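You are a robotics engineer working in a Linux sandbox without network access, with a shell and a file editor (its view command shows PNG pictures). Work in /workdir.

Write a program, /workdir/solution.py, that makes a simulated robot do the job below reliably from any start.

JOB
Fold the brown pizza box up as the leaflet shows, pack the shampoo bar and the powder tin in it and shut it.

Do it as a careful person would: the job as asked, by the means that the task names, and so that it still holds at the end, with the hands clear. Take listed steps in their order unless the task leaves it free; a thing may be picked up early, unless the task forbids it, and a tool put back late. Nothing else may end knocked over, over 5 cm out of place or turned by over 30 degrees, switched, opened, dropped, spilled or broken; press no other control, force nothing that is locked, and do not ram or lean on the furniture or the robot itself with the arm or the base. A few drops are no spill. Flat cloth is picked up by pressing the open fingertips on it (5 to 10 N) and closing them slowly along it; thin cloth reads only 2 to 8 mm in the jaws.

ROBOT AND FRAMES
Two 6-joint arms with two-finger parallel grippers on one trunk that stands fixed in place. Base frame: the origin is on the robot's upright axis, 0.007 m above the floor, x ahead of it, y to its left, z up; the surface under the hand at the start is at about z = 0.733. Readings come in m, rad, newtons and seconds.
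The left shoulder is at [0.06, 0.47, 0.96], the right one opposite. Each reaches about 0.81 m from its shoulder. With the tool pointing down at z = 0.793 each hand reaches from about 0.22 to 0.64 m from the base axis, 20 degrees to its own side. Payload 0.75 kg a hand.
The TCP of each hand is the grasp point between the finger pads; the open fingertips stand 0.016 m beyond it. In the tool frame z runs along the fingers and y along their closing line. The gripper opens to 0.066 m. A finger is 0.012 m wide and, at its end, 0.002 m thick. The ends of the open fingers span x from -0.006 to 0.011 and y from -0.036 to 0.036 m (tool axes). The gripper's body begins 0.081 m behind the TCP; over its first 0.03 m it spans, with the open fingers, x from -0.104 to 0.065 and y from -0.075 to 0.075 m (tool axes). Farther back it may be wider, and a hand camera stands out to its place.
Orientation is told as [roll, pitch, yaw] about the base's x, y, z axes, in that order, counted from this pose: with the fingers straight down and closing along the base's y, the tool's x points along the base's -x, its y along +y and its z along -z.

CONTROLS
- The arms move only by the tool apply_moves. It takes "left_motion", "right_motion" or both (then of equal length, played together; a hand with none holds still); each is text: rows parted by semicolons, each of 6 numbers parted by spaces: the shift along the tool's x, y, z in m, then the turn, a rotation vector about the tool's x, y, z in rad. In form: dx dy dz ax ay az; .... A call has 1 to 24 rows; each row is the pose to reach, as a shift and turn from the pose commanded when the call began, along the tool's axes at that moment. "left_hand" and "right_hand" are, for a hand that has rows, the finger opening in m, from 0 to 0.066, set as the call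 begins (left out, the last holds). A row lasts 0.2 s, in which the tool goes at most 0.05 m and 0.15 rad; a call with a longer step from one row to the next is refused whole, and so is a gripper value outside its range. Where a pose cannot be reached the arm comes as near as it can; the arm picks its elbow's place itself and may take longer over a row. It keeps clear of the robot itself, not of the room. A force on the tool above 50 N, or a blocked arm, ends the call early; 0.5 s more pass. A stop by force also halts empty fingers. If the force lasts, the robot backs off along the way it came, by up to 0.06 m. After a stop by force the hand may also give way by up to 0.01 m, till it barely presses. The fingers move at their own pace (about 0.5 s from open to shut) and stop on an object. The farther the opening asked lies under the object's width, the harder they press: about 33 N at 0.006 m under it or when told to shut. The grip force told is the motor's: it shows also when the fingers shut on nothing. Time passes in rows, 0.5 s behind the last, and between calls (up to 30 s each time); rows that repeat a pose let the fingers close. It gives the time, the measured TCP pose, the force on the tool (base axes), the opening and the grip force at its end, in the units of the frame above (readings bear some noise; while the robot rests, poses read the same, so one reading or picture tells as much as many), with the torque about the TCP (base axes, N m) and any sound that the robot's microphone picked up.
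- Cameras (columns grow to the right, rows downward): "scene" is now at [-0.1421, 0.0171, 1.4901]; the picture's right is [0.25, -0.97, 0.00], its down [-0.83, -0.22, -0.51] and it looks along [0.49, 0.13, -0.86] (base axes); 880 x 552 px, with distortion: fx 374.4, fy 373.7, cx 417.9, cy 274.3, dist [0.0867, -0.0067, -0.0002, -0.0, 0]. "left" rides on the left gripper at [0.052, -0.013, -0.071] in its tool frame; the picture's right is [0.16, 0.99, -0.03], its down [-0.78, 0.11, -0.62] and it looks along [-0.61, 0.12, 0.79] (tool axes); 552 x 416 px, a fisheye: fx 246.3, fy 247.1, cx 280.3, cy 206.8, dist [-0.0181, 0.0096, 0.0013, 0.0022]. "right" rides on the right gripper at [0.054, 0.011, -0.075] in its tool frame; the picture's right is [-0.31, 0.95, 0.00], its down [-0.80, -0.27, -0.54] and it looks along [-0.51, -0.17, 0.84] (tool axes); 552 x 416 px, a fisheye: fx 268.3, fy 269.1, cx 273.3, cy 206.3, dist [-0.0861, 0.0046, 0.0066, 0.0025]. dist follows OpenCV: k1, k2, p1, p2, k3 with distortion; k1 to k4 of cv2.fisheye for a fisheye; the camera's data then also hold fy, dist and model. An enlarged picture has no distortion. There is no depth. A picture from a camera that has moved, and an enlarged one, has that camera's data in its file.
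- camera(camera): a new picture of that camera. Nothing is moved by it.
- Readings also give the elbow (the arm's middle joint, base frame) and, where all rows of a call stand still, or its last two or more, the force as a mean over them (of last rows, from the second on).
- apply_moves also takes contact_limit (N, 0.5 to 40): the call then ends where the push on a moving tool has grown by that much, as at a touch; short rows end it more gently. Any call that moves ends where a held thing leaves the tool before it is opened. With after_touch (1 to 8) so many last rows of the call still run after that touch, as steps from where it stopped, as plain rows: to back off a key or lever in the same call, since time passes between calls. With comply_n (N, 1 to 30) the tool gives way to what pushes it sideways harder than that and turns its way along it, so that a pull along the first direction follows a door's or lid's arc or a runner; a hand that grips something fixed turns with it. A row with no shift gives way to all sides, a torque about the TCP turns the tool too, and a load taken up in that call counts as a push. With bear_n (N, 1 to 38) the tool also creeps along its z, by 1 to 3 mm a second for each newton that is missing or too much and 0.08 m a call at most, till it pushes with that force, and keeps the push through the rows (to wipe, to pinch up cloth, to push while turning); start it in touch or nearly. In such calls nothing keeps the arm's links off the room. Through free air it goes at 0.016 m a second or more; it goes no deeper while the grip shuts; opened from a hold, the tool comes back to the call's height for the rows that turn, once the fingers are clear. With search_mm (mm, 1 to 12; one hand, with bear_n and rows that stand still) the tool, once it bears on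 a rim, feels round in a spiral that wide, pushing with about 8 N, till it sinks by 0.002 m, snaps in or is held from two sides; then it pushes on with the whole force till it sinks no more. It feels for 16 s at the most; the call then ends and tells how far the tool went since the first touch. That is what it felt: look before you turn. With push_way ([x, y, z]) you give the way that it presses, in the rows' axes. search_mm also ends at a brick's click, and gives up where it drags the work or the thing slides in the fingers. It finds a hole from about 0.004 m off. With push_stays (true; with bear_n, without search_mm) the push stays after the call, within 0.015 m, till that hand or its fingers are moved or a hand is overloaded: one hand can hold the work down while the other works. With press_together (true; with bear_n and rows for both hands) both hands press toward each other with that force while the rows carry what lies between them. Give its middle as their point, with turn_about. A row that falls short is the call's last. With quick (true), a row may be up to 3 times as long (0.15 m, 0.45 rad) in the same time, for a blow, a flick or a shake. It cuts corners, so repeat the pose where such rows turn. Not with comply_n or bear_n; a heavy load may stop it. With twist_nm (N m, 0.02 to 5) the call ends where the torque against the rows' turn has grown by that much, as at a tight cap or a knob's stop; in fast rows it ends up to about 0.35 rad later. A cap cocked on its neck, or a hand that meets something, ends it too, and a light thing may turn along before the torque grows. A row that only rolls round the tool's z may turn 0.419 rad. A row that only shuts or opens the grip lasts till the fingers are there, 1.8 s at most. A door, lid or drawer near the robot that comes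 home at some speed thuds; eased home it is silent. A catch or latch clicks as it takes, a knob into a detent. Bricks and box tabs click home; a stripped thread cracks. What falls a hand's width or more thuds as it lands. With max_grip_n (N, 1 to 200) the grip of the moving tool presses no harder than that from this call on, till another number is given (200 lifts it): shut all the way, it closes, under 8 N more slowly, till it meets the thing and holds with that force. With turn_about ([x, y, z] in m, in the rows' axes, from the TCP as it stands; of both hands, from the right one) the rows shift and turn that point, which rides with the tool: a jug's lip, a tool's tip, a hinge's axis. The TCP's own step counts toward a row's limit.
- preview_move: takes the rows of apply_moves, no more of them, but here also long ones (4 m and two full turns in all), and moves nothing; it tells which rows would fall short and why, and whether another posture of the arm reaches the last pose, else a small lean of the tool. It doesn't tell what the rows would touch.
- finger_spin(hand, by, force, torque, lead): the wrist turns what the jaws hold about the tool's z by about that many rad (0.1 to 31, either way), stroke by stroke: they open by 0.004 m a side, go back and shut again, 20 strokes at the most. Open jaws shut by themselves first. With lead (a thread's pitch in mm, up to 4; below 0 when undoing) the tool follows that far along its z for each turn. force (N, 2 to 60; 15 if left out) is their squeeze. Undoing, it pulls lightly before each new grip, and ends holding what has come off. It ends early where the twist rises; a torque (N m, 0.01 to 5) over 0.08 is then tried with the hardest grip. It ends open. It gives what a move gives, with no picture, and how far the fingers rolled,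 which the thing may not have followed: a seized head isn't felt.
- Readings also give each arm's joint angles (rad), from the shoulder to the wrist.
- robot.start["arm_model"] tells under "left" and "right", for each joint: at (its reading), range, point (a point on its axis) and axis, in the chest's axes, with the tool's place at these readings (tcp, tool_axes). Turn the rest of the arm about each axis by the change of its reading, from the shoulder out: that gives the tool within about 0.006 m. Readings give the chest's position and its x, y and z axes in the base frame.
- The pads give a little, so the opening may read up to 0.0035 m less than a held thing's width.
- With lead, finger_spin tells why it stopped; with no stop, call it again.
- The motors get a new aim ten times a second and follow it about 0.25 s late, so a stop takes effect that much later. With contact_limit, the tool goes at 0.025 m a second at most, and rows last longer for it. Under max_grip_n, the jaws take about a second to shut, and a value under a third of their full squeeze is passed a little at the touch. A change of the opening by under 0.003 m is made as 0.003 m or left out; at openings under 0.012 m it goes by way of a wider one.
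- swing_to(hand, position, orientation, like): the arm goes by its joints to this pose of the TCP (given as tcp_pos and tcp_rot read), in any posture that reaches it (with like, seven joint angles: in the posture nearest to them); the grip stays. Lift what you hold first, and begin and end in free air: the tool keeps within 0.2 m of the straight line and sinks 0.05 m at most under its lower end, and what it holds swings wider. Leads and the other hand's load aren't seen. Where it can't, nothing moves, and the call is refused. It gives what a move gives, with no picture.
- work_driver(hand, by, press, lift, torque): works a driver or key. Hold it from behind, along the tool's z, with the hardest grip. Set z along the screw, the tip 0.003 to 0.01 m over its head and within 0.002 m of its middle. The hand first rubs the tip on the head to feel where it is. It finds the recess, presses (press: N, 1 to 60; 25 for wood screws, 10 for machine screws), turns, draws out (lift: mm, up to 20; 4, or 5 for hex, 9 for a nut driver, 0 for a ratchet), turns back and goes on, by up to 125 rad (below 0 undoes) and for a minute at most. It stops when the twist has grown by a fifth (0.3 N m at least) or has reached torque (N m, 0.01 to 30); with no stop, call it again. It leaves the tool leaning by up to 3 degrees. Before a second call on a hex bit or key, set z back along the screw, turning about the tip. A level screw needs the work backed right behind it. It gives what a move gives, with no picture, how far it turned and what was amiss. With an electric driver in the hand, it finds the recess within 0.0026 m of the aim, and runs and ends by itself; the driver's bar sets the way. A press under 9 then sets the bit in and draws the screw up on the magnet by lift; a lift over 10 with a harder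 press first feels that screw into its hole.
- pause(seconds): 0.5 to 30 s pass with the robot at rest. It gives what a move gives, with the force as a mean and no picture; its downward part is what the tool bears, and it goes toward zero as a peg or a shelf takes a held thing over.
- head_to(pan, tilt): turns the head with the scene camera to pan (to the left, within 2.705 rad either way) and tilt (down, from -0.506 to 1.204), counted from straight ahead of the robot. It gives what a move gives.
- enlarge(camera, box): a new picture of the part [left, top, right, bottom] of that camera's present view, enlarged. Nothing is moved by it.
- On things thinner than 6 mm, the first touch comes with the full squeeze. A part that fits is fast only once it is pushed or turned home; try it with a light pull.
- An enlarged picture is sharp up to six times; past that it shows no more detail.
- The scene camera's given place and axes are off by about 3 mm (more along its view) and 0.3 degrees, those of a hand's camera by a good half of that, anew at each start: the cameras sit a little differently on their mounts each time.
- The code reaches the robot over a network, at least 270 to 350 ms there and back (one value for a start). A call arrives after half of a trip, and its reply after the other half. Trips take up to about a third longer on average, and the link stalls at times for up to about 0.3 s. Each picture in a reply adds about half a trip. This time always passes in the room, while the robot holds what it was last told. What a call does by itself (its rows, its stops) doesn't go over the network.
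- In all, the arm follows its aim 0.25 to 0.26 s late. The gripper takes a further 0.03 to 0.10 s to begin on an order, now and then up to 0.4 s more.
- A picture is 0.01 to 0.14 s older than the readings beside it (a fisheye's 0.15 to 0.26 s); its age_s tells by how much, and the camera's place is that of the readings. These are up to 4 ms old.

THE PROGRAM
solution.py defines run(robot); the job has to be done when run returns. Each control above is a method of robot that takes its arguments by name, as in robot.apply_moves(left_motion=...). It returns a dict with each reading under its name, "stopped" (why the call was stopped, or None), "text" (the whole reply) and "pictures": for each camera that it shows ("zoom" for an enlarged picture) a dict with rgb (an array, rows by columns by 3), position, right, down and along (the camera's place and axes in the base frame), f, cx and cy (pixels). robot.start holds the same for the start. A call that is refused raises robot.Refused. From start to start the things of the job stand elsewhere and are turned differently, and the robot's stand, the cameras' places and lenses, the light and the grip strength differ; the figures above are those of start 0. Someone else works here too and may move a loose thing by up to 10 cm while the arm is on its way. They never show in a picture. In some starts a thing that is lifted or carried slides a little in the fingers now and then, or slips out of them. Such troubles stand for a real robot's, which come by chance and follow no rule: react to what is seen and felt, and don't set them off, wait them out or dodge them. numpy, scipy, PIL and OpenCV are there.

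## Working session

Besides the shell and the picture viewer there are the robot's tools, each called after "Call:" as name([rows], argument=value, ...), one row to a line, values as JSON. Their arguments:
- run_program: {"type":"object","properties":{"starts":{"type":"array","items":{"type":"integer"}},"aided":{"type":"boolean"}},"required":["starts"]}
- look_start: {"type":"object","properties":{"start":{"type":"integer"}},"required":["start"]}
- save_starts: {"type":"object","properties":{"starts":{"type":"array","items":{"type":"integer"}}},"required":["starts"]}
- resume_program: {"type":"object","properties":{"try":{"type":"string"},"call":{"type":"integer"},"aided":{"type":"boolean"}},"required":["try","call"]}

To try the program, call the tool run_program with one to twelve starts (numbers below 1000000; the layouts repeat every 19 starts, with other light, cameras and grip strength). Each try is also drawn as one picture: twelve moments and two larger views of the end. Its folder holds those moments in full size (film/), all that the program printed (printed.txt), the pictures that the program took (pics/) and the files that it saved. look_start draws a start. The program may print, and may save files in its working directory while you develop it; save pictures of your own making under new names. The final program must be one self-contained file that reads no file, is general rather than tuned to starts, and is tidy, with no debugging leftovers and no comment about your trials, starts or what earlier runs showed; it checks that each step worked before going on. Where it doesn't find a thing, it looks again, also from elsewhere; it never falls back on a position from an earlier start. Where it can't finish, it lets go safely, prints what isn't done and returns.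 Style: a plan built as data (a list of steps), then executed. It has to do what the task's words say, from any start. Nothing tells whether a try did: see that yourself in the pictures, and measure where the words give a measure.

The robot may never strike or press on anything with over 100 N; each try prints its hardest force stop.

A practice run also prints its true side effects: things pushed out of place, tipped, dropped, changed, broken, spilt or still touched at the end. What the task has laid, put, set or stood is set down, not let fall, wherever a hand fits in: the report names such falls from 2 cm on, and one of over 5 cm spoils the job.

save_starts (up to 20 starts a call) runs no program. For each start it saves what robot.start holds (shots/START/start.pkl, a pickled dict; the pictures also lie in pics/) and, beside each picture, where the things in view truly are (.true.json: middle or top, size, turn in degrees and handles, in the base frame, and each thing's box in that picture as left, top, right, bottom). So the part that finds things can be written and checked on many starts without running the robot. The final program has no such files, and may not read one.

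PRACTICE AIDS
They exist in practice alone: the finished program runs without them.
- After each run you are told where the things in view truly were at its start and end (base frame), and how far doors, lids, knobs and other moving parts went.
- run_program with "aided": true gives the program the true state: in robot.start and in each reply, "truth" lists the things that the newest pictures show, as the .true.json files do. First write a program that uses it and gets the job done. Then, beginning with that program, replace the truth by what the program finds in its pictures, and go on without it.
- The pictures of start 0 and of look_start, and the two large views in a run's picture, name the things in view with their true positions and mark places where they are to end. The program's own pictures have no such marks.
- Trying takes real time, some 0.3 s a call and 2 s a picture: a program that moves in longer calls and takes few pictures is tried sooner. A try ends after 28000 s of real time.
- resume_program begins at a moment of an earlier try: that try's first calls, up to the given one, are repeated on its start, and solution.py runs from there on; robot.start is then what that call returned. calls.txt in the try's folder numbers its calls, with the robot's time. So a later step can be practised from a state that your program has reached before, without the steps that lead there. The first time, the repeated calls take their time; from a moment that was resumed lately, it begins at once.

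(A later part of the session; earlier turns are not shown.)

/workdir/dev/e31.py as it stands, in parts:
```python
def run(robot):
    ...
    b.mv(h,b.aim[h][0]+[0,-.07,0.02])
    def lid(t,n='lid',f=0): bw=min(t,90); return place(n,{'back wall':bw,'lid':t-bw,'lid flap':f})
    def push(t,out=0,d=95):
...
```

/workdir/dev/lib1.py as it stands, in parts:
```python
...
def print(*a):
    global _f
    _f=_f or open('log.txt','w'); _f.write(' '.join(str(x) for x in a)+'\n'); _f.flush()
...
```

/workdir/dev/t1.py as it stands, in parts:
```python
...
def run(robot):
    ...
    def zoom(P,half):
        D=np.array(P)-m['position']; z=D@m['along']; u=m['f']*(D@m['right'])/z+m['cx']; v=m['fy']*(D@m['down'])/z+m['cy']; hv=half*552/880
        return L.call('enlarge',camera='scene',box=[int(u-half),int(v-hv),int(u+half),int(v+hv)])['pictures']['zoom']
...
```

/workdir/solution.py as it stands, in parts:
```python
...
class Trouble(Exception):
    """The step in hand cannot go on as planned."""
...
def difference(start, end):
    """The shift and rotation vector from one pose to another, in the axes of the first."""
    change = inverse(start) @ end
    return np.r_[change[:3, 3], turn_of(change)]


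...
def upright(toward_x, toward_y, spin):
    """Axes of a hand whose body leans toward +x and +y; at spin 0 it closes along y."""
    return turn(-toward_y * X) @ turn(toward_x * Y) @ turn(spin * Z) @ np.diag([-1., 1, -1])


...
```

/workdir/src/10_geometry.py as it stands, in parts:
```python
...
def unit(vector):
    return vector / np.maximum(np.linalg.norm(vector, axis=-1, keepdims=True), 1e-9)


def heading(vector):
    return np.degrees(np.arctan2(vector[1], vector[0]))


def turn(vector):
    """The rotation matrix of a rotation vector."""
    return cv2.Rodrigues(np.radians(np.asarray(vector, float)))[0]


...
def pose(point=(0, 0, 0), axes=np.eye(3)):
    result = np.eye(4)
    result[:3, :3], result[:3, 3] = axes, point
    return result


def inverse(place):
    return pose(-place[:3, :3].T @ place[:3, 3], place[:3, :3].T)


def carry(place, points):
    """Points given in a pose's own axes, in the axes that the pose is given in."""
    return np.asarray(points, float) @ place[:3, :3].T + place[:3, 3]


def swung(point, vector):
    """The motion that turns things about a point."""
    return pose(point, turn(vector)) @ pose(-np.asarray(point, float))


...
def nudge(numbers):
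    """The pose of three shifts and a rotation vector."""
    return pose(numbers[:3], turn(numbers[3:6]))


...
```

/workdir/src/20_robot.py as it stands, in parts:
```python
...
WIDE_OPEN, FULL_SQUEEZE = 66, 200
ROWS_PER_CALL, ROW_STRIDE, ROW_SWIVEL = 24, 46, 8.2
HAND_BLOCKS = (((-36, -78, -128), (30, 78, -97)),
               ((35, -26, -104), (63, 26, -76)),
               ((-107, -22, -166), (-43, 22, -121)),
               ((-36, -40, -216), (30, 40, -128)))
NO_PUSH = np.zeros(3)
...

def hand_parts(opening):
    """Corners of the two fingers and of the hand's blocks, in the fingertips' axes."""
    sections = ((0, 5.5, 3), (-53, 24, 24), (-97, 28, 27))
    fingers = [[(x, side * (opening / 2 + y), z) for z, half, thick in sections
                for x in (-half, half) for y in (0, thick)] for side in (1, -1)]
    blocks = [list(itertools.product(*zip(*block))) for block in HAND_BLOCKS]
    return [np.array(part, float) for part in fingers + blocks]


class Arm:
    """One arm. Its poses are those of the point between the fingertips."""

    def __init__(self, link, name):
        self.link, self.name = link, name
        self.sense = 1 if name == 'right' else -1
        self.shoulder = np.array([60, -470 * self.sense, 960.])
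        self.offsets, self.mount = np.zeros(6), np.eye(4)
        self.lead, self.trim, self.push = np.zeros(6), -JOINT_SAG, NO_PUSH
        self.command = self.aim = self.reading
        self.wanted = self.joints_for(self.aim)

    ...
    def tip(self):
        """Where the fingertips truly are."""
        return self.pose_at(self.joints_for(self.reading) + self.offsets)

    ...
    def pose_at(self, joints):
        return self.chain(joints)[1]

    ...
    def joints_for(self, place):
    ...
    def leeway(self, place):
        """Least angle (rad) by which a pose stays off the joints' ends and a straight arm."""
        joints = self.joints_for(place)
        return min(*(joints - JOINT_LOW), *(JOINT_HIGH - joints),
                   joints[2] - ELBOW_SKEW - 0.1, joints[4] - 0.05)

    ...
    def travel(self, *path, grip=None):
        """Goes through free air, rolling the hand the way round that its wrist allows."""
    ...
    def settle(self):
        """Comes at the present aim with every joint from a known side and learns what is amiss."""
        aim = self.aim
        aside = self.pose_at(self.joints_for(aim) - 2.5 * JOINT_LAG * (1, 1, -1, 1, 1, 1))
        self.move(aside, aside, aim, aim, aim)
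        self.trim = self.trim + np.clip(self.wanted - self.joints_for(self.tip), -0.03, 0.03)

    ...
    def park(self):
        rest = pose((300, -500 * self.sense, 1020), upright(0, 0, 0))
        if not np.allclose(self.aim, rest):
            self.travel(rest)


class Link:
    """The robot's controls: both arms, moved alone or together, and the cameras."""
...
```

View /workdir/v/a.jpg

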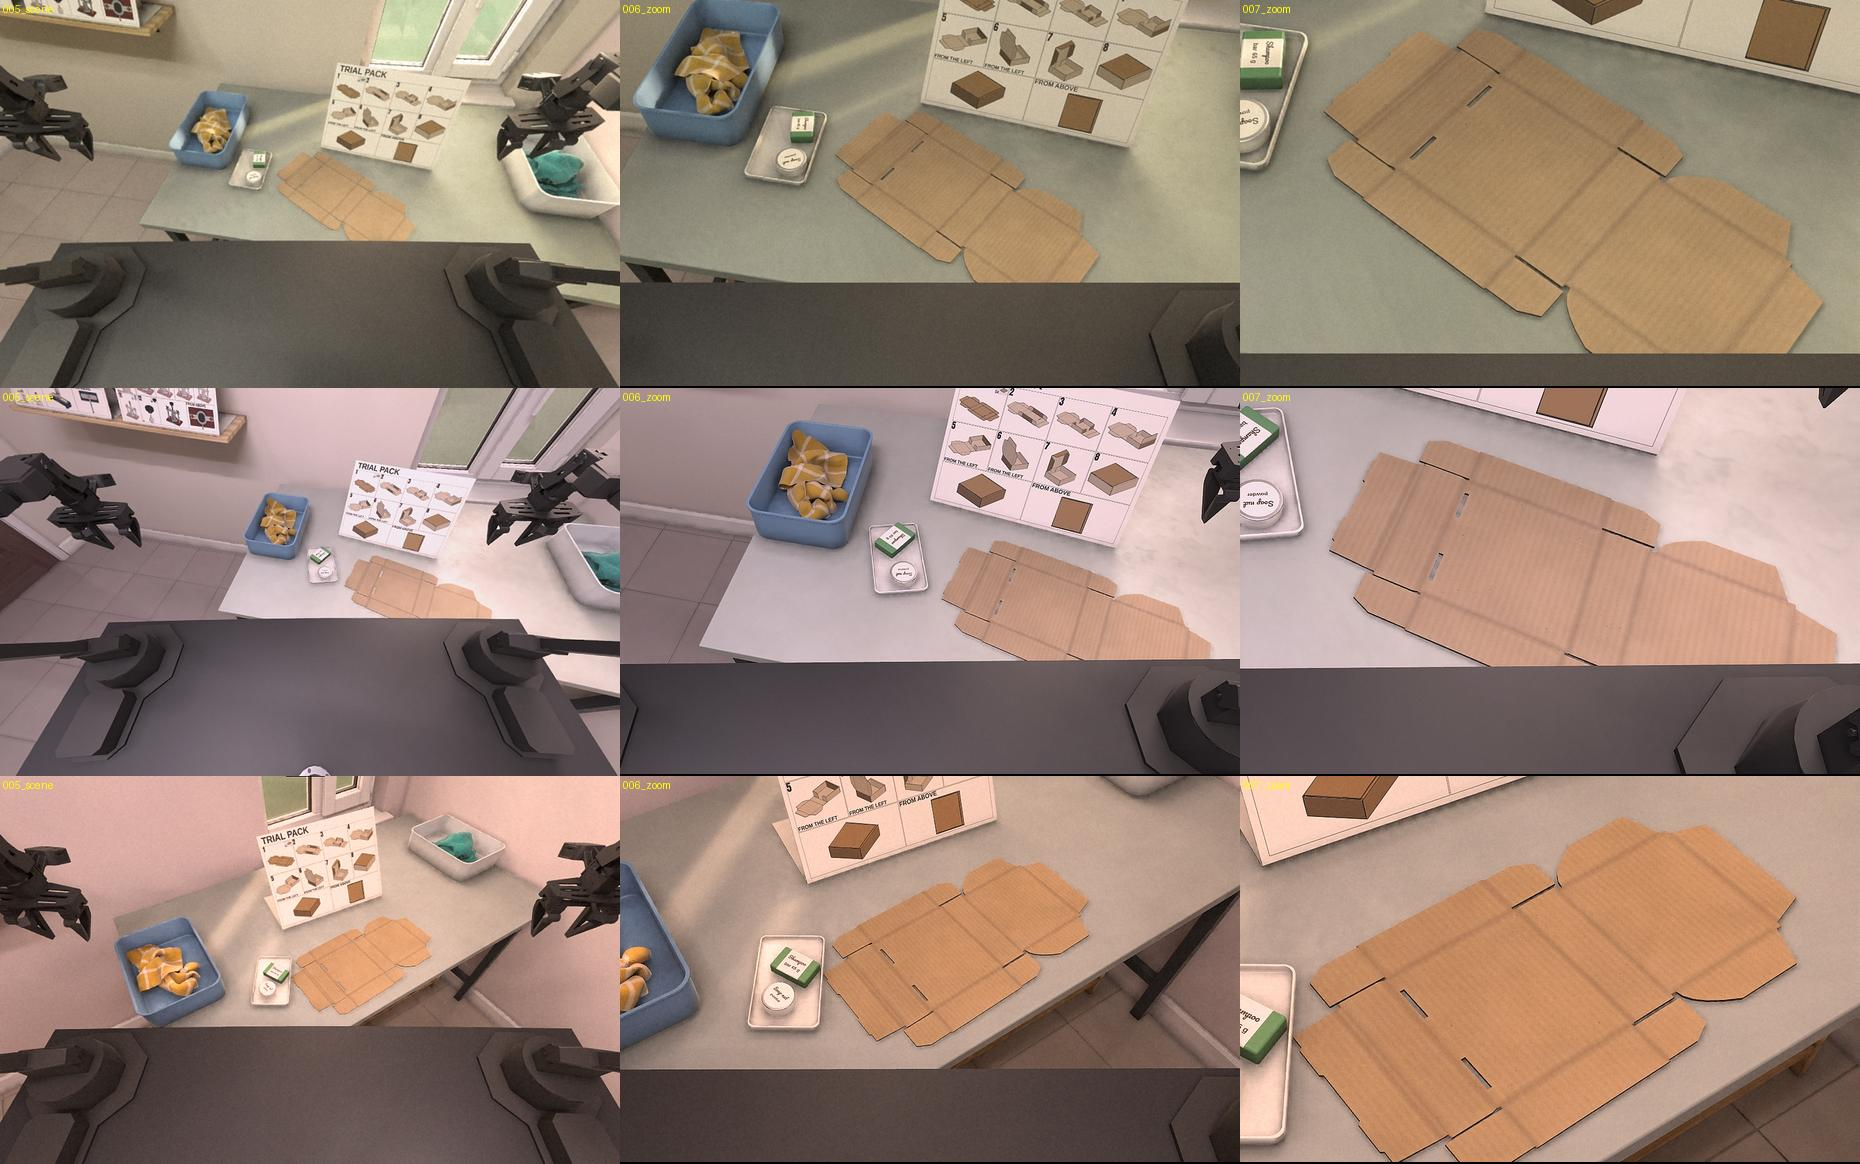

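```bash
cd /workdir && python - <<'P'
s=open('src/20_robot.py').read()
a=s.index('def hand_parts'); b=s.index('class Arm')
s=s[:a]+'''def hand_blocks(opening):
    """Low and high corners of blocks that fill a hand's shape, in the fingertips' axes."""
    blocks = list(HAND_BODY)
    for start, end in zip(FINGER_LEVELS, FINGER_LEVELS[1:]):
        half, thick = (np.interp(end, (0, 53, 97), sizes) for sizes in ((5.5, 24, 28), (3, 24, 27)))
        for inner in (opening / 2, -opening / 2 - thick):
            blocks.append(((-half, inner, -end), (half, inner + thick, -start)))
    return np.array(blocks, float).swapaxes(0, 1)


'''+s[b:]
s=s.replace('''HAND_BLOCKS = (((-36, -78, -128), (30, 78, -97)),
               ((35, -26, -104), (63, 26, -76)),
               ((-107, -22, -166), (-43, 22, -121)),
               ((-36, -40, -216), (30, 40, -128)))''','''HAND_BODY = (((-36, -78, -128), (30, 78, -97)), ((35, -26, -104), (63, 26, -76)),
             ((-107, -22, -166), (-43, 22, -121)), ((-36, -40, -216), (30, 40, -128)))
FINGER_LEVELS = (0, 5, 10, 16, 22, 29, 36, 44, 53, 97)''')
open('src/20_robot.py','w').write(s)
P
cat > src/30_box.py <<'E'
# ------------------------------------------------------------------------------------- the box
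# The box's own axes start on the table under the middle of its base: x goes to the far side and
# y to the front wall. Outlines are those of the flat blank and begin with the panel's crease.

Panel = namedtuple('Panel', 'parent crease outline')
CARD = 3.0
HALF_WIDTH, HALF_LENGTH, WALL = 81.5, 76.6, 48.0
EAR_CREASE, ROLL_CREASE, FRONT_EDGE, LID_CREASE, FLAP_CREASE = 73.3, 131.4, 177.0, -124.6, -267.7
SIDES, ENDS = {'far': 1, 'near': -1}, {'front': 1, 'back': -1}


def blank_panels():
    def strip(parent, crease, start, end, half, end_half):
        return Panel(parent, crease,
                     np.array([(-half, start), (half, start), (end_half, end), (-end_half, end)]))

    panels = {
        'base': strip(None, None, -HALF_LENGTH, HALF_LENGTH, HALF_WIDTH, HALF_WIDTH),
        'front wall': strip('base', 'front wall', HALF_LENGTH, HALF_LENGTH + WALL, 83, 83),
        'wall top': strip('front wall', 'roll', HALF_LENGTH + WALL, ROLL_CREASE, 78.5, 78.5),
        'inner wall': strip('wall top', 'roll', ROLL_CREASE, FRONT_EDGE, 78.5, 76),
        'back wall': strip('base', 'back wall', -HALF_LENGTH, LID_CREASE, HALF_WIDTH, HALF_WIDTH),
        'lid': strip('back wall', 'lid', LID_CREASE, FLAP_CREASE, 77, 77),
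        'flap': strip('lid', 'flap', FLAP_CREASE, -306.5, 72.5, 61)}
    for side, sign in SIDES.items():
        for name, parent, outline in (
                ('side', 'base', [(81.5, -73.3), (81.5, 73.3), (129.6, 73.3), (129.6, -73.3)]),
                ('front ear', f'{side} side',
                 [(84.8, 73.3), (128, 73.3), (128, 112.5), (118.5, 132.3), (84.8, 132.3)]),
                ('back ear', f'{side} side',
                 [(84.8, -73.3), (128, -73.3), (128, -108), (118.5, -128), (84.8, -128)]),
                ('wing', 'lid', [(77, -260.5), (77, -130.5), (88, -133), (97, -140), (106, -151),
                                 (117.5, -174), (117.5, -245)])):
            name = f'{side} {name}'
            panels[name] = Panel(parent, name, np.array(outline) * (sign, 1))
    return panels


def outward_normals(outline):
    normals = unit(np.roll(outline, -1, axis=0) - outline) @ [[0, -1], [1, 0]]
    return normals * np.sign(normals[0] @ (outline[0] - outline.mean(axis=0)))


def half_planes(outline):
    normals = outward_normals(outline)
    return np.resize(np.c_[normals, np.sum(normals * outline, axis=1)], (7, 3)).T


def within_panels(flat):
    """For each panel, which of its row of points (x, y of the flat blank) lie on it."""
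    return (flat @ BOUNDS[:, :2] < BOUNDS[:, 2:]).all(axis=2)


def edge_samples(spacing=7):
    """Points along all outlines: each one's panel, place and outward normal."""
    rows = []
    for index, (_, _, outline) in enumerate(PANELS.values()):
        for start, end, normal in zip(outline, np.roll(outline, -1, 0), outward_normals(outline)):
            count = max(1, int(np.linalg.norm(end - start) / spacing))
            rows += [(index, *(start + (end - start) * (k + 0.5) / count), 0, *normal, 0)
                     for k in range(count)]
    rows = np.array(rows)
    return rows[:, 0].astype(int), rows[:, 1:4], rows[:, 4:]


PANELS = blank_panels()
CREASES = {name: (np.r_[outline[0], 0], np.cross(np.r_[outward_normals(outline)[0], 0], Z))
           for name, (_, _, outline) in PANELS.items()}
BOUNDS = np.array([half_planes(panel.outline) for panel in PANELS.values()])
EDGE_PANEL, EDGE_POINT, EDGE_NORMAL = edge_samples()
EDGE_IS_CUT = ~within_panels((EDGE_POINT + EDGE_NORMAL)[None, :, :2]).any(axis=0)


class Box:
    """Where the box stands and how far each of its creases is folded."""

    def __init__(self, place, angles=None):
        self.place = place
        self.angles = angles or {panel.crease: 0.0 for panel in PANELS.values()}

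    def at(self, point, axes=np.eye(3)):
        return self.place @ pose(point, axes)

    def way(self, vector):
        return self.place[:3, :3] @ vector

    def folded(self, angles):
        return Box(self.place, {**self.angles, **angles})

    def moved(self, place):
        return Box(place, self.angles)

    def frames(self):
        """For each panel, the pose that takes its flat outline to the middle of its card."""
        frames = {}
        for name, panel in PANELS.items():
            point, axis = CREASES[name]
            parent = frames[panel.parent] if panel.parent else self.at(CARD / 2 * Z)
            frames[name] = parent @ swung(point, axis * self.angles[panel.crease])
        return frames

    def stack(self):
        return np.array(list(self.frames().values()))

    def edge_points(self, chosen, flat):
        frames = self.stack()[EDGE_PANEL[chosen]]
        return np.einsum('nij,...nj->...ni', frames[:, :3, :3], flat) + frames[:, :3, 3]

    def first_hit(self, eye, points):
        """What share of the way to each point the line of sight goes before it meets card."""
        frames = self.stack()
        local = (np.r_[[eye], points] - frames[:, None, :3, 3]) @ frames[:, :3, :3]
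        start, way = local[:, :1], local[:, 1:] - local[:, :1]
        share = (np.sign(start[..., 2]) * CARD / 2 - start[..., 2]) / (way[..., 2] + 1e-9)
        met = within_panels((start + share[..., None] * way)[..., :2]) & (share > 0)
        return np.where(met, share, np.inf).min(axis=0)


E
cat > src/40_vision.py <<'E'
# ------------------------------------------------------------------------------ seeing the box

PLATE = (np.eye(4), np.array([[(-400, -700, 700)], [(179, 700, 834)]], float))
SLIDING, FLOATING = (0, 1, 5), (0, 1, 2, 3, 4, 5)

Edges = namedtuple('Edges', 'chosen flat pixels normals weights')


def sample(image, pixels):
    return map_coordinates(image, [pixels[..., 1], pixels[..., 0]], order=1, mode='nearest')


def blurred(image, sigma):
    return cv2.GaussianBlur(image, (0, 0), sigma)


class View:
    """A picture with its camera's pose and lens, and the robot's blocks that stand in its way."""

    def __init__(self, rgb, place, lens, screens=()):
        self.rgb, self.place, self.lens, self.screens = np.float32(rgb), place, lens, screens
        self.eye, self.size = place[:3, 3], np.array(rgb.shape[1::-1])
        red, _, blue = cv2.split(blurred(self.rgb, 0.7))
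        cast = np.percentile((red / (blue + 1))[red >= 0.5 * np.percentile(red, 90)], 25)
        self.brown = (red - cast * blue) / (blurred(cv2.dilate(red, np.ones((13, 13))), 4) + 25)

    def project(self, points):
        x, y, z = np.moveaxis(carry(inverse(self.place), points), -1, 0)
        radius, k = np.hypot(x, y) + 1e-9, self.lens.get('dist', (0, 0))
        if self.lens.get('model') == 'fisheye':
            slant = np.arctan2(radius, z)
        else:
            slant, k = radius / np.maximum(z, 1), k[:2]
        scale = slant * np.polyval([*k[::-1], 1], slant ** 2) / radius
        return np.stack([self.lens['cx'] + self.lens['f'] * scale * x,
                         self.lens['cy'] + self.lens.get('fy', self.lens['f']) * scale * y], -1)

    def shows(self, points):
        """Which points lie within the picture and not behind the robot."""
        pixels = self.project(points)
        seen = ((pixels > 5) & (pixels < self.size - 6)).all(axis=1)
        for place, corners in self.screens:
            eye = carry(inverse(place), self.eye)
            shares = (corners - eye)[:, None] / (carry(inverse(place), points) - eye + 1e-9)[:, None]
            enter, leave = shares.min(axis=0).max(axis=2), shares.max(axis=0).min(axis=2)
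            seen &= ~((0 < enter) & (enter < np.minimum(leave, 1))).any(axis=1)
        return seen

    def from_above(self, centre, reach, grain):
        """The same sight as a map of a level plane, with x down its rows and y along them."""
        counts = np.int32(np.array(reach) / grain)
        grid = np.mgrid[-counts[0]:counts[0] + 1, -counts[1]:counts[1] + 1, :1][..., 0]
        pixels = np.float32(self.project(centre + grain * np.moveaxis(grid, 0, -1)))
        drop = self.eye - centre
        smooth = blurred(self.rgb, 0.35 * grain * self.lens['f'] / np.linalg.norm(drop))
        rgb = cv2.remap(smooth, pixels, None, cv2.INTER_LINEAR, borderMode=cv2.BORDER_REPLICATE)
        row, column = counts + drop[:2] / grain
        lens = {'f': drop[2] / grain, 'cx': column, 'cy': row}
        return View(rgb, pose(self.eye, np.stack([Y, X, -Z], axis=1)), lens, self.screens)


def visible_edges(box, view):
    """The outline points at which a brown face ends against a dark cut or the background."""
    frames = box.stack()
    eyes = np.einsum('pji,pj->pi', frames[:, :3, :3], view.eye - frames[:, :3, 3])
    sight = unit(eyes[EDGE_PANEL] - EDGE_POINT)
    flat = EDGE_POINT + np.sign(sight) * Z * CARD / 2
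    points, beyond, along = box.edge_points(
        slice(None), np.array([flat, flat + 1.5 * EDGE_NORMAL, flat + np.cross(Z, EDGE_NORMAL)]))
    in_front, behind = box.first_hit(view.eye, np.r_[points, beyond]).reshape(2, -1)
    cut_shows = EDGE_IS_CUT & (np.sum(sight * EDGE_NORMAL, axis=1) > 0.25)
    chosen = np.flatnonzero((cut_shows | np.isinf(behind)) & (in_front > 0.998)
                            & (np.abs(sight[:, 2]) > 0.08))
    chosen = chosen[view.shows(points[chosen])]
    pixels, beyond, along = view.project(np.array([points, beyond, along])[:, chosen])
    normals = unit(along - pixels) @ [[0, 1], [-1, 0]]
    normals *= np.sign(np.sum(normals * (beyond - pixels), axis=1, keepdims=True))
    slant = np.sum(sight * np.cross(Z, EDGE_NORMAL), axis=1)[chosen]
    return Edges(chosen, flat[chosen], pixels, normals, np.sqrt(1 - slant ** 2))


def brown_drop(view, edges, offsets, span=1.2):
    """How much the brown falls off outward, at some offsets (pixels) from each edge point."""
    normals = edges.normals[:, None]
    pixels = edges.pixels[:, None] + np.asarray(offsets)[:, None] * normals
    return sample(view.brown, pixels - span * normals) - sample(view.brown, pixels + span * normals)


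def agreement(box, view):
    """How well the picture bears out each visible edge point (0 to 1), and their weights."""
    edges = visible_edges(box, view)
    drop = brown_drop(view, edges, (-1, 0, 1), span=2).max(axis=1)
    return np.clip(drop / 0.1, 0, 1), edges.weights


def support(box, view):
    agree, weights = agreement(box, view)
    return (agree - 0.4) @ weights


def likeness(box, view):
    agree, weights = agreement(box, view)
    return agree @ weights / (weights.sum() + 3)


def pulled(box, view, edges, targets, freedoms, creases, slack):
    """The box, changed so that its edges pass through the target pixels."""
    def changed(numbers):
        motion = np.zeros(6)
        motion[list(freedoms)] = numbers[:len(freedoms)]
        angles = {name: box.angles[name] + by for name, by in zip(creases, numbers[len(freedoms):])}
        return box.moved(box.place @ nudge(motion)).folded(angles)

    def misses(numbers):
        pixels = view.project(changed(numbers).edge_points(edges.chosen, edges.flat))
        return np.r_[np.sum((pixels - targets) * edges.normals, axis=1) * edges.weights,
                     0.03 * numbers]

    start = np.zeros(len(freedoms) + len(creases))
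    return changed(least_squares(misses, start, loss='cauchy', f_scale=slack, max_nfev=15).x)


def fitted(box, view, freedoms=SLIDING, creases=(), reaches=(20, 12, 6, 3)):
    """Draws the box onto the nearby edges of a picture, in rounds of shrinking reach (pixels)."""
    for reach in reaches:
        edges = visible_edges(box, view)
        offsets = np.linspace(-reach, reach, 49)
        drop = brown_drop(view, edges, offsets) * (1 - 0.3 * (offsets / max(reach, 12)) ** 2)
        best = offsets[drop.argmax(axis=1)]
        found = (drop.max(axis=1) > 0.035) & (np.abs(best) < reach)
        edges = Edges(*(part[found] for part in edges))
        targets = edges.pixels + best[found, None] * edges.normals
        box = pulled(box, view, edges, targets, freedoms, creases, reach / 5)
    return box


def searched(box, view, turns, freedoms=SLIDING):
    """Looks for the box all over a picture, turned by each of some angles."""
    slope = -np.dstack(np.gradient(blurred(view.brown, 2))[::-1])
    slope /= np.linalg.norm(slope, axis=2, keepdims=True) + 0.015
    margin = view.size // 2
    slope = np.pad(slope, [(margin[1],) * 2, (margin[0],) * 2, (0, 0)])
    trials = []
    for angle in turns:
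        turned = box.moved(box.at((0, 0, 0), turn(angle * Z)))
        edges = visible_edges(turned, view)
        stencil = np.zeros((*view.brown.shape, 2), np.float32)
        stencil[tuple(np.int32(edges.pixels.round()).T[::-1])] = edges.normals
        _, score, _, spot = cv2.minMaxLoc(cv2.matchTemplate(slope, stencil, cv2.TM_CCORR))
        trials.append((score, turned, edges, spot - margin))
    _, turned, edges, shift = max(trials, key=lambda trial: trial[0])
    return pulled(turned, view, edges, edges.pixels + shift, freedoms, (), 1000)


def scanned(box, view, crease, low, high):
    """The box with one crease at the angle, within limits, that suits the picture best."""
    step = 1 if crease in ('back wall', 'lid') else 2
    return max((box.folded({crease: angle}) for angle in np.arange(low, high + step, step)),
               key=lambda trial: support(trial, view))


E
cat > dev/vt.py <<'E'
import glob,json,pickle,time,sys
exec(''.join(open(f).read() for f in sorted(glob.glob('/workdir/src/*.py'))))
np.set_printoptions(precision=2,suppress=True,linewidth=200)
def mkview(m,corr=np.eye(4),screens=(PLATE,)):
    return View(m['rgb'],corr@pose(np.array(m['position'])*1000,Rotation.from_matrix(np.stack([m['right'],m['down'],m['along']],1)).as_matrix()),m,screens)
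def loadpic(f):
    m=json.load(open(f[:-4]+'.json')); m['rgb']=cv2.imread(f)[...,::-1].copy(); return m
def draw(box,view,k=1,text=''):
    im=cv2.resize(np.uint8(np.clip(view.rgb[...,::-1],0,255)),None,fx=k,fy=k); e=visible_edges(box,view); a,_=agreement(box,view)
    for p,g in zip(e.pixels,a): cv2.circle(im,tuple(np.int32(((p+.5)*k-.5)*8)),12,(255,0,0) if g>.5 else (0,0,255),-1,cv2.LINE_AA,3)
    cv2.putText(im,text,(4,18),0,.6,(0,255,0),2); return im
def sheet(ims,cols,w,name='/workdir/v/a.jpg'):
    ims=[cv2.resize(i,(w,int(i.shape[0]*w/i.shape[1])),interpolation=cv2.INTER_AREA) for i in ims]; h=max(i.shape[0] for i in ims)
    W=np.zeros((h*((len(ims)+cols-1)//cols),cols*w,3),np.uint8)
    for k,i in enumerate(ims): W[k//cols*h:k//cols*h+i.shape[0],k%cols*w:k%cols*w+w]=i
    cv2.imwrite(name,W)
E
cat > /tmp/a.py <<'E'
exec(open('/workdir/dev/vt.py').read())
for i in range(38):
    s=pickle.load(open(f'shots/{i}/start.pkl','rb')); T=[t for t in json.load(open(f'shots/{i}/pics/000_scene.true.json'))['things'] if t['name']=='brown pizza box'][0]
    t=time.time(); v=mkview(s['pictures']['scene']); c=np.array([450,-100,740.]); top=v.from_above(c,(400,750),4)
    b=searched(Box(pose(c)),top,range(-180,180,4)); b2=fitted(b,v,reaches=(5,3,2))
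    print(i,b.place[:2,3]-np.array(T['centre'][:2])*1000,b2.place[:2,3]-np.array(T['centre'][:2])*1000,round((heading(b2.place[:,0])-T['yaw'])%360-180,1),round(likeness(b2,v),2),round(time.time()-t,1))
E
python /tmp/a.py
```

```text
0 [-2.92  2.05] [-2.24  2.18] 0.5 0.84 1.4
1 [ 3.46 -0.08] [1.21 0.62] 0.8 0.78 1.4
2 [ 0.16 -5.12] [-0.65 -5.7 ] 0.2 0.9 1.4
3 [-3.53 11.59] [-9.48  9.48] -0.0 0.77 1.4
4 [14.38 -6.76] [ 16.71 -10.13] -0.6 0.78 1.4
5 [ 0.45 11.  ] [-5.64  8.63] 0.2 0.86 1.4
6 [14.85 -2.95] [12.79 -3.48] -0.3 0.91 1.4
7 [7.43 1.06] [ 2.23 -0.62] 0.1 0.89 1.3
8 [-3.9 -1.9] [ 0.06 -3.55] -0.3 0.9 1.4
9 [-3.   1.6] [-3.01  1.78] -0.6 0.84 1.4
10 [ 8.97 -3.05] [ 5.78 -3.57] -0.4 0.85 1.3
11 [11.37  0.42] [10.11 -1.79] -0.3 0.84 1.3
12 [4.17 4.56] [2.89 4.76] -0.2 0.9 1.3
13 [-5.7  10.07] [-5.56 10.39] 0.4 0.79 1.3
14 [6.11 1.27] [ 3.03 -0.54] -0.4 0.85 1.3
15 [-6.82 -4.03] [-3.16 -3.62] 0.6 0.85 1.4
16 [ 4.18 -0.16] [ 4.84 -2.29] 0.5 0.85 1.3
17 [-1.99 -0.48] [-0.14  1.47] 0.1 0.89 1.3
18 [-10.52   0.81] [-17.81   1.12] 0.5 0.88 1.3
19 [1.07 6.03] [-0.53  4.2 ] 0.5 0.84 1.3
20 [ 3.46 -0.09] [ 0.35 -0.16] 0.2 0.81 1.3
21 [-3.82 -1.14] [-3.99 -1.31] -0.2 0.84 1.3
22 [-7.51  3.62] [-13.25   4.26] -0.2 0.81 1.4
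23 [ 2.43 -2.78] [ 3.43 -3.3 ] -0.3 0.85 1.4
24 [ 4.43 -0.95] [ 6.38 -2.31] 0.1 0.87 1.4
25 [-1.08  9.  ] [-2.91  7.84] -0.1 0.86 1.4
26 [-0.53  1.06] [-2.51  0.17] -0.4 0.89 1.3
27 [-7.89  2.08] [-3.8   2.16] -0.8 0.88 1.3
28 [ 4.97 -2.39] [ 3.86 -4.16] 0.1 0.85 1.3
29 [8.97 0.93] [ 6.47 -0.65] -0.2 0.84 1.3
30 [7.39 0.42] [ 6.6  -2.41] -0.1 0.85 1.3
31 [-7.78 -3.39] [-8.85 -2.07] -0.3 0.88 1.5
32 [-1.72  2.1 ] [-2.5   2.05] 0.1 0.9 1.3
33 [ 6.11 -6.7 ] [ 3.18 -9.6 ] -0.1 0.8 1.4
34 [-10.8   -0.05] [-7.57 -0.99] 0.2 0.85 1.4
35 [ 8.16 -8.12] [  7.22 -12.19] 0.8 0.75 1.6
36 [-5.97 -4.46] [-5.87 -2.18] -0.1 0.87 1.3
37 [-2.56  4.8 ] [-7.92  4.  ] 0.3 0.9 1.4
```

```bash
cd /workdir && cat > src/50_job.py <<'E'
# ---------------------------------------------------------------------- looking and calibrating

BENCH = np.array([420, -50, 742.])
HEAD_POSES = ((0, 0.95), (-0.4, 0.85), (0.4, 0.85))
GOOD_LIKENESS = 0.6


class Job:
    """The robot and what is known of the work."""

    def __init__(self, robot):
        self.link = Link(robot)
        self.arms = self.left, self.right = self.link.left, self.link.right
        self.head_poses = itertools.cycle(HEAD_POSES)
        self.scene_fix, self.calibrated = np.eye(4), False
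        self.box = self.overview = None

    def view(self, picture, fix):
        axes = np.stack([picture[key] for key in ('right', 'down', 'along')], axis=1)
        place = pose(np.array(picture['position']) * 1000, Rotation.from_matrix(axes).as_matrix())
        hands = [(arm.tip, hand_blocks(arm.opening) + [[[-3]], [[3]]]) for arm in self.arms]
        return View(picture['rgb'], fix @ place, picture, [PLATE, *hands])

    def picture(self, camera):
        return self.link.call('camera', camera=camera)['pictures'][camera]

    def hand_view(self, arm):
        return self.view(self.picture(arm.name), arm.tip @ arm.mount @ inverse(arm.reading))

    def survey(self):
        self.overview = self.view(self.picture('scene'), self.scene_fix)
        return self.overview

    def close_up(self, points, margin=14):
        """An enlarged picture of the scene that takes in the given points."""
        pixels, size = self.overview.project(points), self.overview.size
        low, high = pixels.min(axis=0) - margin, pixels.max(axis=0) + margin
        half = np.clip(max((high - low) / size), 1 / 6, 1) * size / 2
        middle = np.clip((low + high) / 2, half, size - half)
        frame = [int(edge) for edge in (*(middle - half), *(middle + half))]
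        reply = self.link.call('enlarge', camera='scene', box=frame)
        return self.view(reply['pictures']['zoom'], self.scene_fix)

    def box_view(self):
        return self.close_up(self.box.edge_points(slice(None), EDGE_POINT))

    def seek(self, turns):
        """Finds the box roughly, wherever on the bench it is."""
        middle = np.r_[BENCH[:2], self.box.place[2, 3]]
        plan = self.survey().from_above(middle, (400, 800), 4)
        box = searched(self.box, plan, turns)
        self.box = fitted(searched(box, plan, (-2, 0, 2)), self.overview, reaches=(5, 3, 2))

    def look(self, ranges=None):
        """Measures where the box stands, and the given creases within their ranges of angles."""
        ranges = ranges or {}
        for _ in range(3):
            view = self.box_view()
            box = fitted(self.box, view)
            for crease, limits in ranges.items():
                box = scanned(box, view, crease, *limits)
            box = fitted(box, view, SLIDING, list(ranges), (6, 3))
            if likeness(box, view) > GOOD_LIKENESS:
                self.box = box
                return box
            self.seek(range(-48, 49, 4))
        raise Trouble('the box is not to be made out')


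def find_blank(job):
    pan, tilt = next(job.head_poses)
    job.link.call('head_to', pan=pan, tilt=tilt)
    for arm in job.arms:
        arm.park()
    job.box = Box(pose(BENCH))
    job.seek(range(-180, 180, 4))
    job.look()


def viewpoints(job, arm, count=8):
    """Poses from which the hand's camera sees much of the blank, in very different postures."""
    start = job.link.robot.start['pictures'][arm.name]
    view = job.view(start, inverse(arm.first_reading))
    outline = job.box.edge_points(EDGE_IS_CUT, EDGE_POINT[EDGE_IS_CUT])
    choices = []
    for x, y, height, forward, outward, spin in np.random.default_rng(0).uniform(
            (320, -330, 70, -25, 0, -150), (410, 250, 150, 10, 45, 150), (1200, 6)):
        place = pose((x, y, job.box.place[2, 3] + height),
                     upright(forward, -arm.sense * outward, spin))
        if arm.leeway(place) > 0.3:
            pixels = view.project(carry(inverse(place), outline))
            seen = ((pixels > 20) & (pixels < view.size * (0.96, 0.75))).all(axis=1)
            nearness = 1 / np.maximum(np.linalg.norm(outline - place[:3, 3], axis=1), 200)
            choices.append((seen @ nearness, arm.joints_for(place)))
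    choices.sort(key=lambda choice: -choice[0])
    postures = np.array([joints for _, joints in choices[:len(choices) // 3]])
    chosen = [postures[0]]
    while len(chosen) < count:
        apart = np.linalg.norm((postures[:, None] - chosen) * (2, 2, 2, 1.5, 2, 1), axis=2)
        chosen.append(postures[apart.min(axis=1).argmax()])
    return [arm.pose_at(joints) for joints in sorted(chosen, key=lambda joints: joints[5])]


def solve_offsets(job, sightings, blank):
    """Fits the arms' joint offsets, their cameras' mounts and the blank's pose to the sightings.

    A sighting is an arm, its joint readings and its hand's pose in the blank's axes.
    Returns the blank's pose and how far (about mm) each sighting disagrees.
    """
    spread = np.r_[np.tile(np.repeat([0.04, 0.04, 1.5, 0.2], 3), 2), 15, 15, 10, 1]

    def adopt(numbers):
        numbers = numbers * spread
        for arm, own in zip(job.arms, numbers[:24].reshape(2, 12)):
            arm.offsets, arm.mount = own[:6], nudge(own[6:])
        return blank @ pose(numbers[24:27], turn(numbers[27] * Z))

    def misses(numbers):
        place, ahead = adopt(numbers), pose((-40, 0, 50))
        return np.concatenate([
            difference(place @ seen @ ahead, arm.pose_at(joints + arm.offsets) @ arm.mount @ ahead)
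            * (1, 1, 1, 3, 3, 3) for arm, joints, seen in sightings] + [0.6 * numbers])

    result = least_squares(misses, np.zeros(28), loss='soft_l1', f_scale=1.2, max_nfev=20)
    return adopt(result.x), np.linalg.norm(result.fun[:-28].reshape(-1, 6), axis=1)


def calibrate(job):
    """Uses the flat blank as a target to bring both arms and the scene camera into agreement."""
    before = blank = job.look()
    sightings, misses = [], [np.inf]
    for arm in (job.right, job.left):
        for place in viewpoints(job, arm):
            arm.travel(place, place, place, grip=WIDE_OPEN)
            view = job.hand_view(arm)
            guesses = blank, searched(blank, view, (-4, 0, 4), FLOATING)
            seen = max((fitted(guess, view, FLOATING, (), (24, 16, 10, 6, 3, 2))
                        for guess in guesses), key=lambda box: support(box, view))
            if support(seen, view) > 20 and likeness(seen, view) > GOOD_LIKENESS:
                sightings.append((arm, arm.joints_for(arm.reading),
                                  inverse(seen.place) @ arm.tip @ arm.mount))
                found, misses = solve_offsets(job, sightings, before.place)
                blank = blank.moved(found)
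        arm.park()
    view = job.box_view()
    drift = np.abs(difference(before.place, fitted(before, view).place)).max()
    fewest = min(sum(sighting[0] is arm for sighting in sightings) for arm in job.arms)
    job.calibrated = drift < 1 and fewest >= 5 and np.median(misses) < 3
    if job.calibrated:
        apparent = fitted(before, view, FLOATING, (), (8, 4, 3, 2))
        job.scene_fix = blank.place @ inverse(apparent.place) @ job.scene_fix
        job.box = blank
        job.survey()


E
sed -i 's/self.command = self.aim = self.reading$/self.command = self.aim = self.first_reading = self.reading/' src/20_robot.py
cat > dev/t2.py <<'E'
import pickle,time
np.set_printoptions(precision=1,suppress=True,linewidth=200)
_f=open('log.txt','w')
def log(*a): print(*a,file=_f,flush=True)
TR={}; VIEWS=[]; NP=[0]
_call=Link.call
def call(s,c,**k):
    r=_call(s,c,**k); NP[0]+=len(r.get('pictures') or {})
    for t in r.get('truth') or []: TR[t['name'].replace('brown pizza ','').replace('box ','')]=t
    return r
Link.call=call
_view=Job.view
def view(s,p,fix):
    v=_view(s,p,fix); VIEWS.append((NP[0],fix,v.screens)); return v
Job.view=view
_so=solve_offsets; SI=[]
def solve_offsets(job,si,blank):
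    r=_so(job,si,blank); SI[:]=[[(a.name,j,s) for a,j,s in si],blank,r]; return r
def run(robot):
    job=Job(robot); t0=time.time()
    for t in robot.start.get('truth') or []: TR[t['name'].replace('brown pizza ','').replace('box ','')]=t
    find_blank(job); log('found',job.box.place[:3,3],TR['box']['centre'])
    calibrate(job); log(job.calibrated,job.box.place[:3,3]-np.array(TR['box']['centre'])*1000+[0,0,1.5],round(heading(job.box.place[:,0]),1),TR['box']['yaw'],SI[2][1])
    for a in job.arms: log(a.name,a.offsets*1000,difference(np.eye(4),a.mount))
    z=job.box.place[2,3]
    job.close_up(np.array([(200,420,z),(200,-700,z),(700,0,z)]),0)
    job.close_up(np.array([TR['shampoo bar']['centre'],TR['powder tin']['centre']])*1000)
    for a in job.arms:
        for p,R in(((390,-150*a.sense,z+80),upright(0,0,90*a.sense)),((330,-50,z+80),upright(0,-40*a.sense,0))):
            a.travel(pose(p,R)); e=a.tip[:3,3]-p; a.settle(); log(a.name,e,a.trim*1000)
        a.park()
    log(job.link.reply['time_s'],time.time()-t0,time.process_time())
    pickle.dump((VIEWS,SI,TR,job.box.place),open('cal.pkl','wb'))
E
cat src/*.py dev/t2.py > solution.py
```

```text
(no output)
```

Call:
run_program(starts=[4,1], aided=true)

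```text
start 4: the program ran to its end; ended at 171 s after 63 calls; force stops 0; side effects: none; picture: runs/044_start4/film.png
truly, at the start (base frame, m): brown pizza box middle [0.344, -0.149, 0.746], turned 175.0 degrees; shampoo bar middle [0.433, 0.139, 0.759], turned 73.0 degrees; brown pizza box inside top [0.344, -0.151, 0.748], turned 175.0 degrees; powder tin middle [0.422, 0.228, 0.759], turned 35.0 degrees; brown pizza box right side middle [0.239, -0.14, 0.746], turned to -0.0 degrees (shut 90.0, open 0.0); brown pizza box front wall middle [0.353, -0.049, 0.746], turned to -0.0 degrees (shut 90.0, open 0.0); brown pizza box inner wall middle [0.358, 0.005, 0.746], turned to 0.0 degrees (shut 90.0, open 0.0); brown pizza box back wall middle [0.335, -0.25, 0.746], turned to -0.0 degrees (shut 90.0, open 0.0); brown pizza box right front ear middle [0.248, -0.038, 0.746], turned to -0.0 degrees (shut 90.0, open 0.0); brown pizza box wall top middle [0.356, -0.022, 0.746], turned to -0.0 degrees (shut 90.0, open 0.0); brown pizza box left side middle [0.449, -0.159, 0.746], turned to -0.0 degrees (shut 90.0, open 0.0); brown pizza box right back ear middle [0.23, -0.24, 0.746], turned to 0.0 degrees (shut 90.0, open 0.0); brown pizza box left front ear middle [0.458, -0.057, 0.746], turned to -0.0 degrees (shut 90.0, open 0.0); brown pizza box left back ear middle [0.44, -0.259, 0.746], turned to 0.0 degrees (shut 90.0, open 0.0); goods tray middle [0.444, 0.186, 0.751], turned 0.0 degrees; brown pizza box lid middle [0.326, -0.345, 0.746], turned to 0.0 degrees (shut 90.0, open 0.0)
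truly, at the end (base frame, m): brown pizza box middle [0.344, -0.149, 0.746], turned 175.0 degrees; shampoo bar middle [0.433, 0.139, 0.759], turned 73.0 degrees; brown pizza box inside top [0.344, -0.151, 0.748], turned 175.0 degrees; powder tin middle [0.422, 0.228, 0.759], turned 35.0 degrees; brown pizza box lid flap middle [0.318, -0.435, 0.746], turned to 0.0 degrees (shut 90.0, open 0.0); brown pizza box lid middle [0.326, -0.345, 0.746], turned to 0.0 degrees (shut 90.0, open 0.0); brown pizza box right lid wing middle [0.231, -0.339, 0.746], turned to 0.0 degrees (shut 90.0, open 0.0); brown pizza box left lid wing middle [0.421, -0.356, 0.746], turned to 0.0 degrees (shut 90.0, open 0.0); brown pizza box back wall middle [0.335, -0.25, 0.746], turned to -0.0 degrees (shut 90.0, open 0.0); brown pizza box right back ear middle [0.23, -0.24, 0.746], turned to 0.0 degrees (shut 90.0, open 0.0); brown pizza box left back ear middle [0.44, -0.259, 0.746], turned to 0.0 degrees (shut 90.0, open 0.0); laundry tub middle [0.637, 0.403, 0.786], turned -91.0 degrees; checked towel middle [0.653, 0.427, 0.777], its own corners [[0.564, 0.415, 0.75], [0.619, 0.329, 0.759], [0.772, 0.508, 0.829], [0.578, 0.393, 0.815]], 18% lying open; goods tray middle [0.444, 0.186, 0.751], turned 0.0 degrees
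truly, parts that move: brown pizza box right side turns from 90 (shut) to 0 (open) degrees: -0 at the start, -0 to -0 on the way, -0 at the end; brown pizza box front wall turns from 90 (shut) to 0 (open) degrees: -0 at the start, -0 to -0 on the way, -0 at the end; brown pizza box inner wall turns from 90 (shut) to 0 (open) degrees: 0 at the start, 0 to 0 on the way, 0 at the end; brown pizza box back wall turns from 90 (shut) to 0 (open) degrees: -0 at the start, -0 to -0 on the way, -0 at the end; brown pizza box right front ear turns from 90 (shut) to 0 (open) degrees: -0 at the start, -0 to -0 on the way, -0 at the end; brown pizza box wall top turns from 90 (shut) to 0 (open) degrees: -0 at the start, -0 to -0 on the way, -0 at the end; brown pizza box left side turns from 90 (shut) to 0 (open) degrees: -0 at the start, -0 to -0 on the way, -0 at the end; brown pizza box right back ear turns from 90 (shut) to 0 (open) degrees: 0 at the start, 0 to 0 on the way, 0 at the end

start 1: the program ran to its end; ended at 175 s after 63 calls; force stops 0; side effects: none; picture: runs/044_start1/film.png
truly, at the start (base frame, m): brown pizza box middle [0.339, -0.315, 0.747], turned 152.0 degrees; shampoo bar middle [0.501, -0.033, 0.759], turned 137.0 degrees; brown pizza box inside top [0.338, -0.317, 0.749], turned 152.0 degrees; powder tin middle [0.408, -0.048, 0.759], turned 92.0 degrees; leaflet middle [0.646, -0.35, 0.879], turned -111.0 degrees; brown pizza box left side middle [0.433, -0.364, 0.747], turned to -0.0 degrees (shut 90.0, open 0.0); brown pizza box left back ear middle [0.386, -0.453, 0.747], turned to 0.0 degrees (shut 90.0, open 0.0); brown pizza box left front ear middle [0.48, -0.273, 0.747], turned to -0.0 degrees (shut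 90.0, open 0.0); brown pizza box back wall middle [0.292, -0.404, 0.747], turned to -0.0 degrees (shut 90.0, open 0.0); brown pizza box front wall middle [0.386, -0.226, 0.747], turned to -0.0 degrees (shut 90.0, open 0.0); brown pizza box left lid wing middle [0.331, -0.536, 0.747], turned to 0.0 degrees (shut 90.0, open 0.0); brown pizza box wall top middle [0.399, -0.202, 0.747], turned to -0.0 degrees (shut 90.0, open 0.0); brown pizza box inner wall middle [0.411, -0.178, 0.747], turned to 0.0 degrees (shut 90.0, open 0.0); brown pizza box lid middle [0.248, -0.489, 0.747], turned to 0.0 degrees (shut 90.0, open 0.0); brown pizza box right side middle [0.246, -0.266, 0.747], turned to -0.0 degrees (shut 90.0, open 0.0); brown pizza box right back ear middle [0.199, -0.355, 0.747], turned to 0.0 degrees (shut 90.0, open 0.0)
truly, at the end (base frame, m): brown pizza box middle [0.339, -0.315, 0.747], turned 152.0 degrees; shampoo bar middle [0.501, -0.033, 0.759], turned 137.0 degrees; brown pizza box inside top [0.338, -0.317, 0.749], turned 152.0 degrees; powder tin middle [0.408, -0.048, 0.759], turned 92.0 degrees; brown pizza box lid middle [0.248, -0.489, 0.747], turned to 0.0 degrees (shut 90.0, open 0.0); brown pizza box left lid wing middle [0.331, -0.536, 0.747], turned to 0.0 degrees (shut 90.0, open 0.0); brown pizza box back wall middle [0.292, -0.404, 0.747], turned to -0.0 degrees (shut 90.0, open 0.0); brown pizza box left back ear middle [0.386, -0.453, 0.747], turned to 0.0 degrees (shut 90.0, open 0.0); brown pizza box lid flap middle [0.206, -0.569, 0.747], turned to 0.0 degrees (shut 90.0, open 0.0); brown pizza box right lid wing middle [0.162, -0.447, 0.747], turned to 0.0 degrees (shut 90.0, open 0.0); brown pizza box right back ear middle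 [0.199, -0.355, 0.747], turned to 0.0 degrees (shut 90.0, open 0.0); brown pizza box left side middle [0.433, -0.364, 0.747], turned to -0.0 degrees (shut 90.0, open 0.0); brown pizza box right side middle [0.246, -0.266, 0.747], turned to -0.0 degrees (shut 90.0, open 0.0); brown pizza box front wall middle [0.386, -0.226, 0.747], turned to -0.0 degrees (shut 90.0, open 0.0); brown pizza box left front ear middle [0.48, -0.273, 0.747], turned to -0.0 degrees (shut 90.0, open 0.0); brown pizza box wall top middle [0.399, -0.202, 0.747], turned to -0.0 degrees (shut 90.0, open 0.0)
truly, parts that move: brown pizza box left side turns from 90 (shut) to 0 (open) degrees: -0 at the start, -0 to -0 on the way, -0 at the end; brown pizza box left back ear turns from 90 (shut) to 0 (open) degrees: 0 at the start, 0 to 0 on the way, 0 at the end; brown pizza box left front ear turns from 90 (shut) to 0 (open) degrees: -0 at the start, -0 to -0 on the way, -0 at the end; brown pizza box back wall turns from 90 (shut) to 0 (open) degrees: -0 at the start, -0 to -0 on the way, -0 at the end; brown pizza box front wall turns from 90 (shut) to 0 (open) degrees: -0 at the start, -0 to -0 on the way, -0 at the end; brown pizza box left lid wing turns from 90 (shut) to 0 (open) degrees: 0 at the start, 0 to 0 on the way, 0 at the end; brown pizza box wall top turns from 90 (shut) to 0 (open) degrees: -0 at the start, -0 to -0 on the way, -0 at the end; brown pizza box inner wall turns from 90 (shut) to 0 (open) degrees: 0 at the start, 0 to 0 on the way, 0 at the end
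```

```bash
cd /workdir && cat runs/044*/log.txt
```

```text
found [ 341.4 -317.5  742. ] [0.339, -0.315, 0.747]
True [2.6 1.9 3.7] -27.7 152.0 [1.2 1.4 1.8 1.4 1.2 2.6 0.8 2.7 1.3 2.1 2.1 1.2]
left [-31.9  -8.6   2.6  77.1  12.3  27.4] [ 1.2  0.3 -4.5  0.  -0.2 -0. ]
right [-13.   -5.2  -5.7  46.3   1.3  26.4] [ 0.8 -1.1 -1.3  0.1 -0.1  0. ]
left [ 4.5  8.6 -4.1] [ 13.3 -16.9   2.5  18.9  -6.5   6.8]
left [-3.1 -9.3 -2. ] [ -8.4 -42.2  32.5  48.9 -21.4 -23.2]
right [ 3.7 -4.7  0.2] [  7.6 -13.1  10.4  11.3 -11.8  -0.3]
right [0.7 8.  2.3] [-19.3 -19.1  33.   41.3   7.7 -30.3]
174.4 162.6573770046234 13.258129798
found [ 357.  -158.6  742. ] [0.344, -0.149, 0.746]
True [ 1.7 -1.7 -0.3] -5.1 175.0 [1.9 3.1 0.9 2.5 1.2 1.6 1.3 3.4 1.5 1.  3.  1.2 0.8 3.  1.  1.7]
left [-18.7   9.4 -14.4  45.   17.9 -34.4] [-0.3 -0.6 -0.9 -0.  -0.1  0. ]
right [  6.9   7.1 -12.1 -44.9  21.3 -23.6] [ 0.8  2.2 -1.8 -0.  -0.3 -0. ]
left [1.3 0.2 1.6] [ 7.7 -8.4  9.3 -6.4 -8.6  9.4]
left [-4.2 -8.4 -0.6] [-11.4 -20.1  39.3  23.6 -20.5 -20.6]
right [ 2.3 -3.   2.2] [ 6.7 -2.4 -5.3  0.8 -0.6  5.4]
right [ 0.8 12.1  4.8] [-16.9 -15.6  24.7  30.8  -3.6 -24.6]
170.9 167.57413840293884 15.907876991
```

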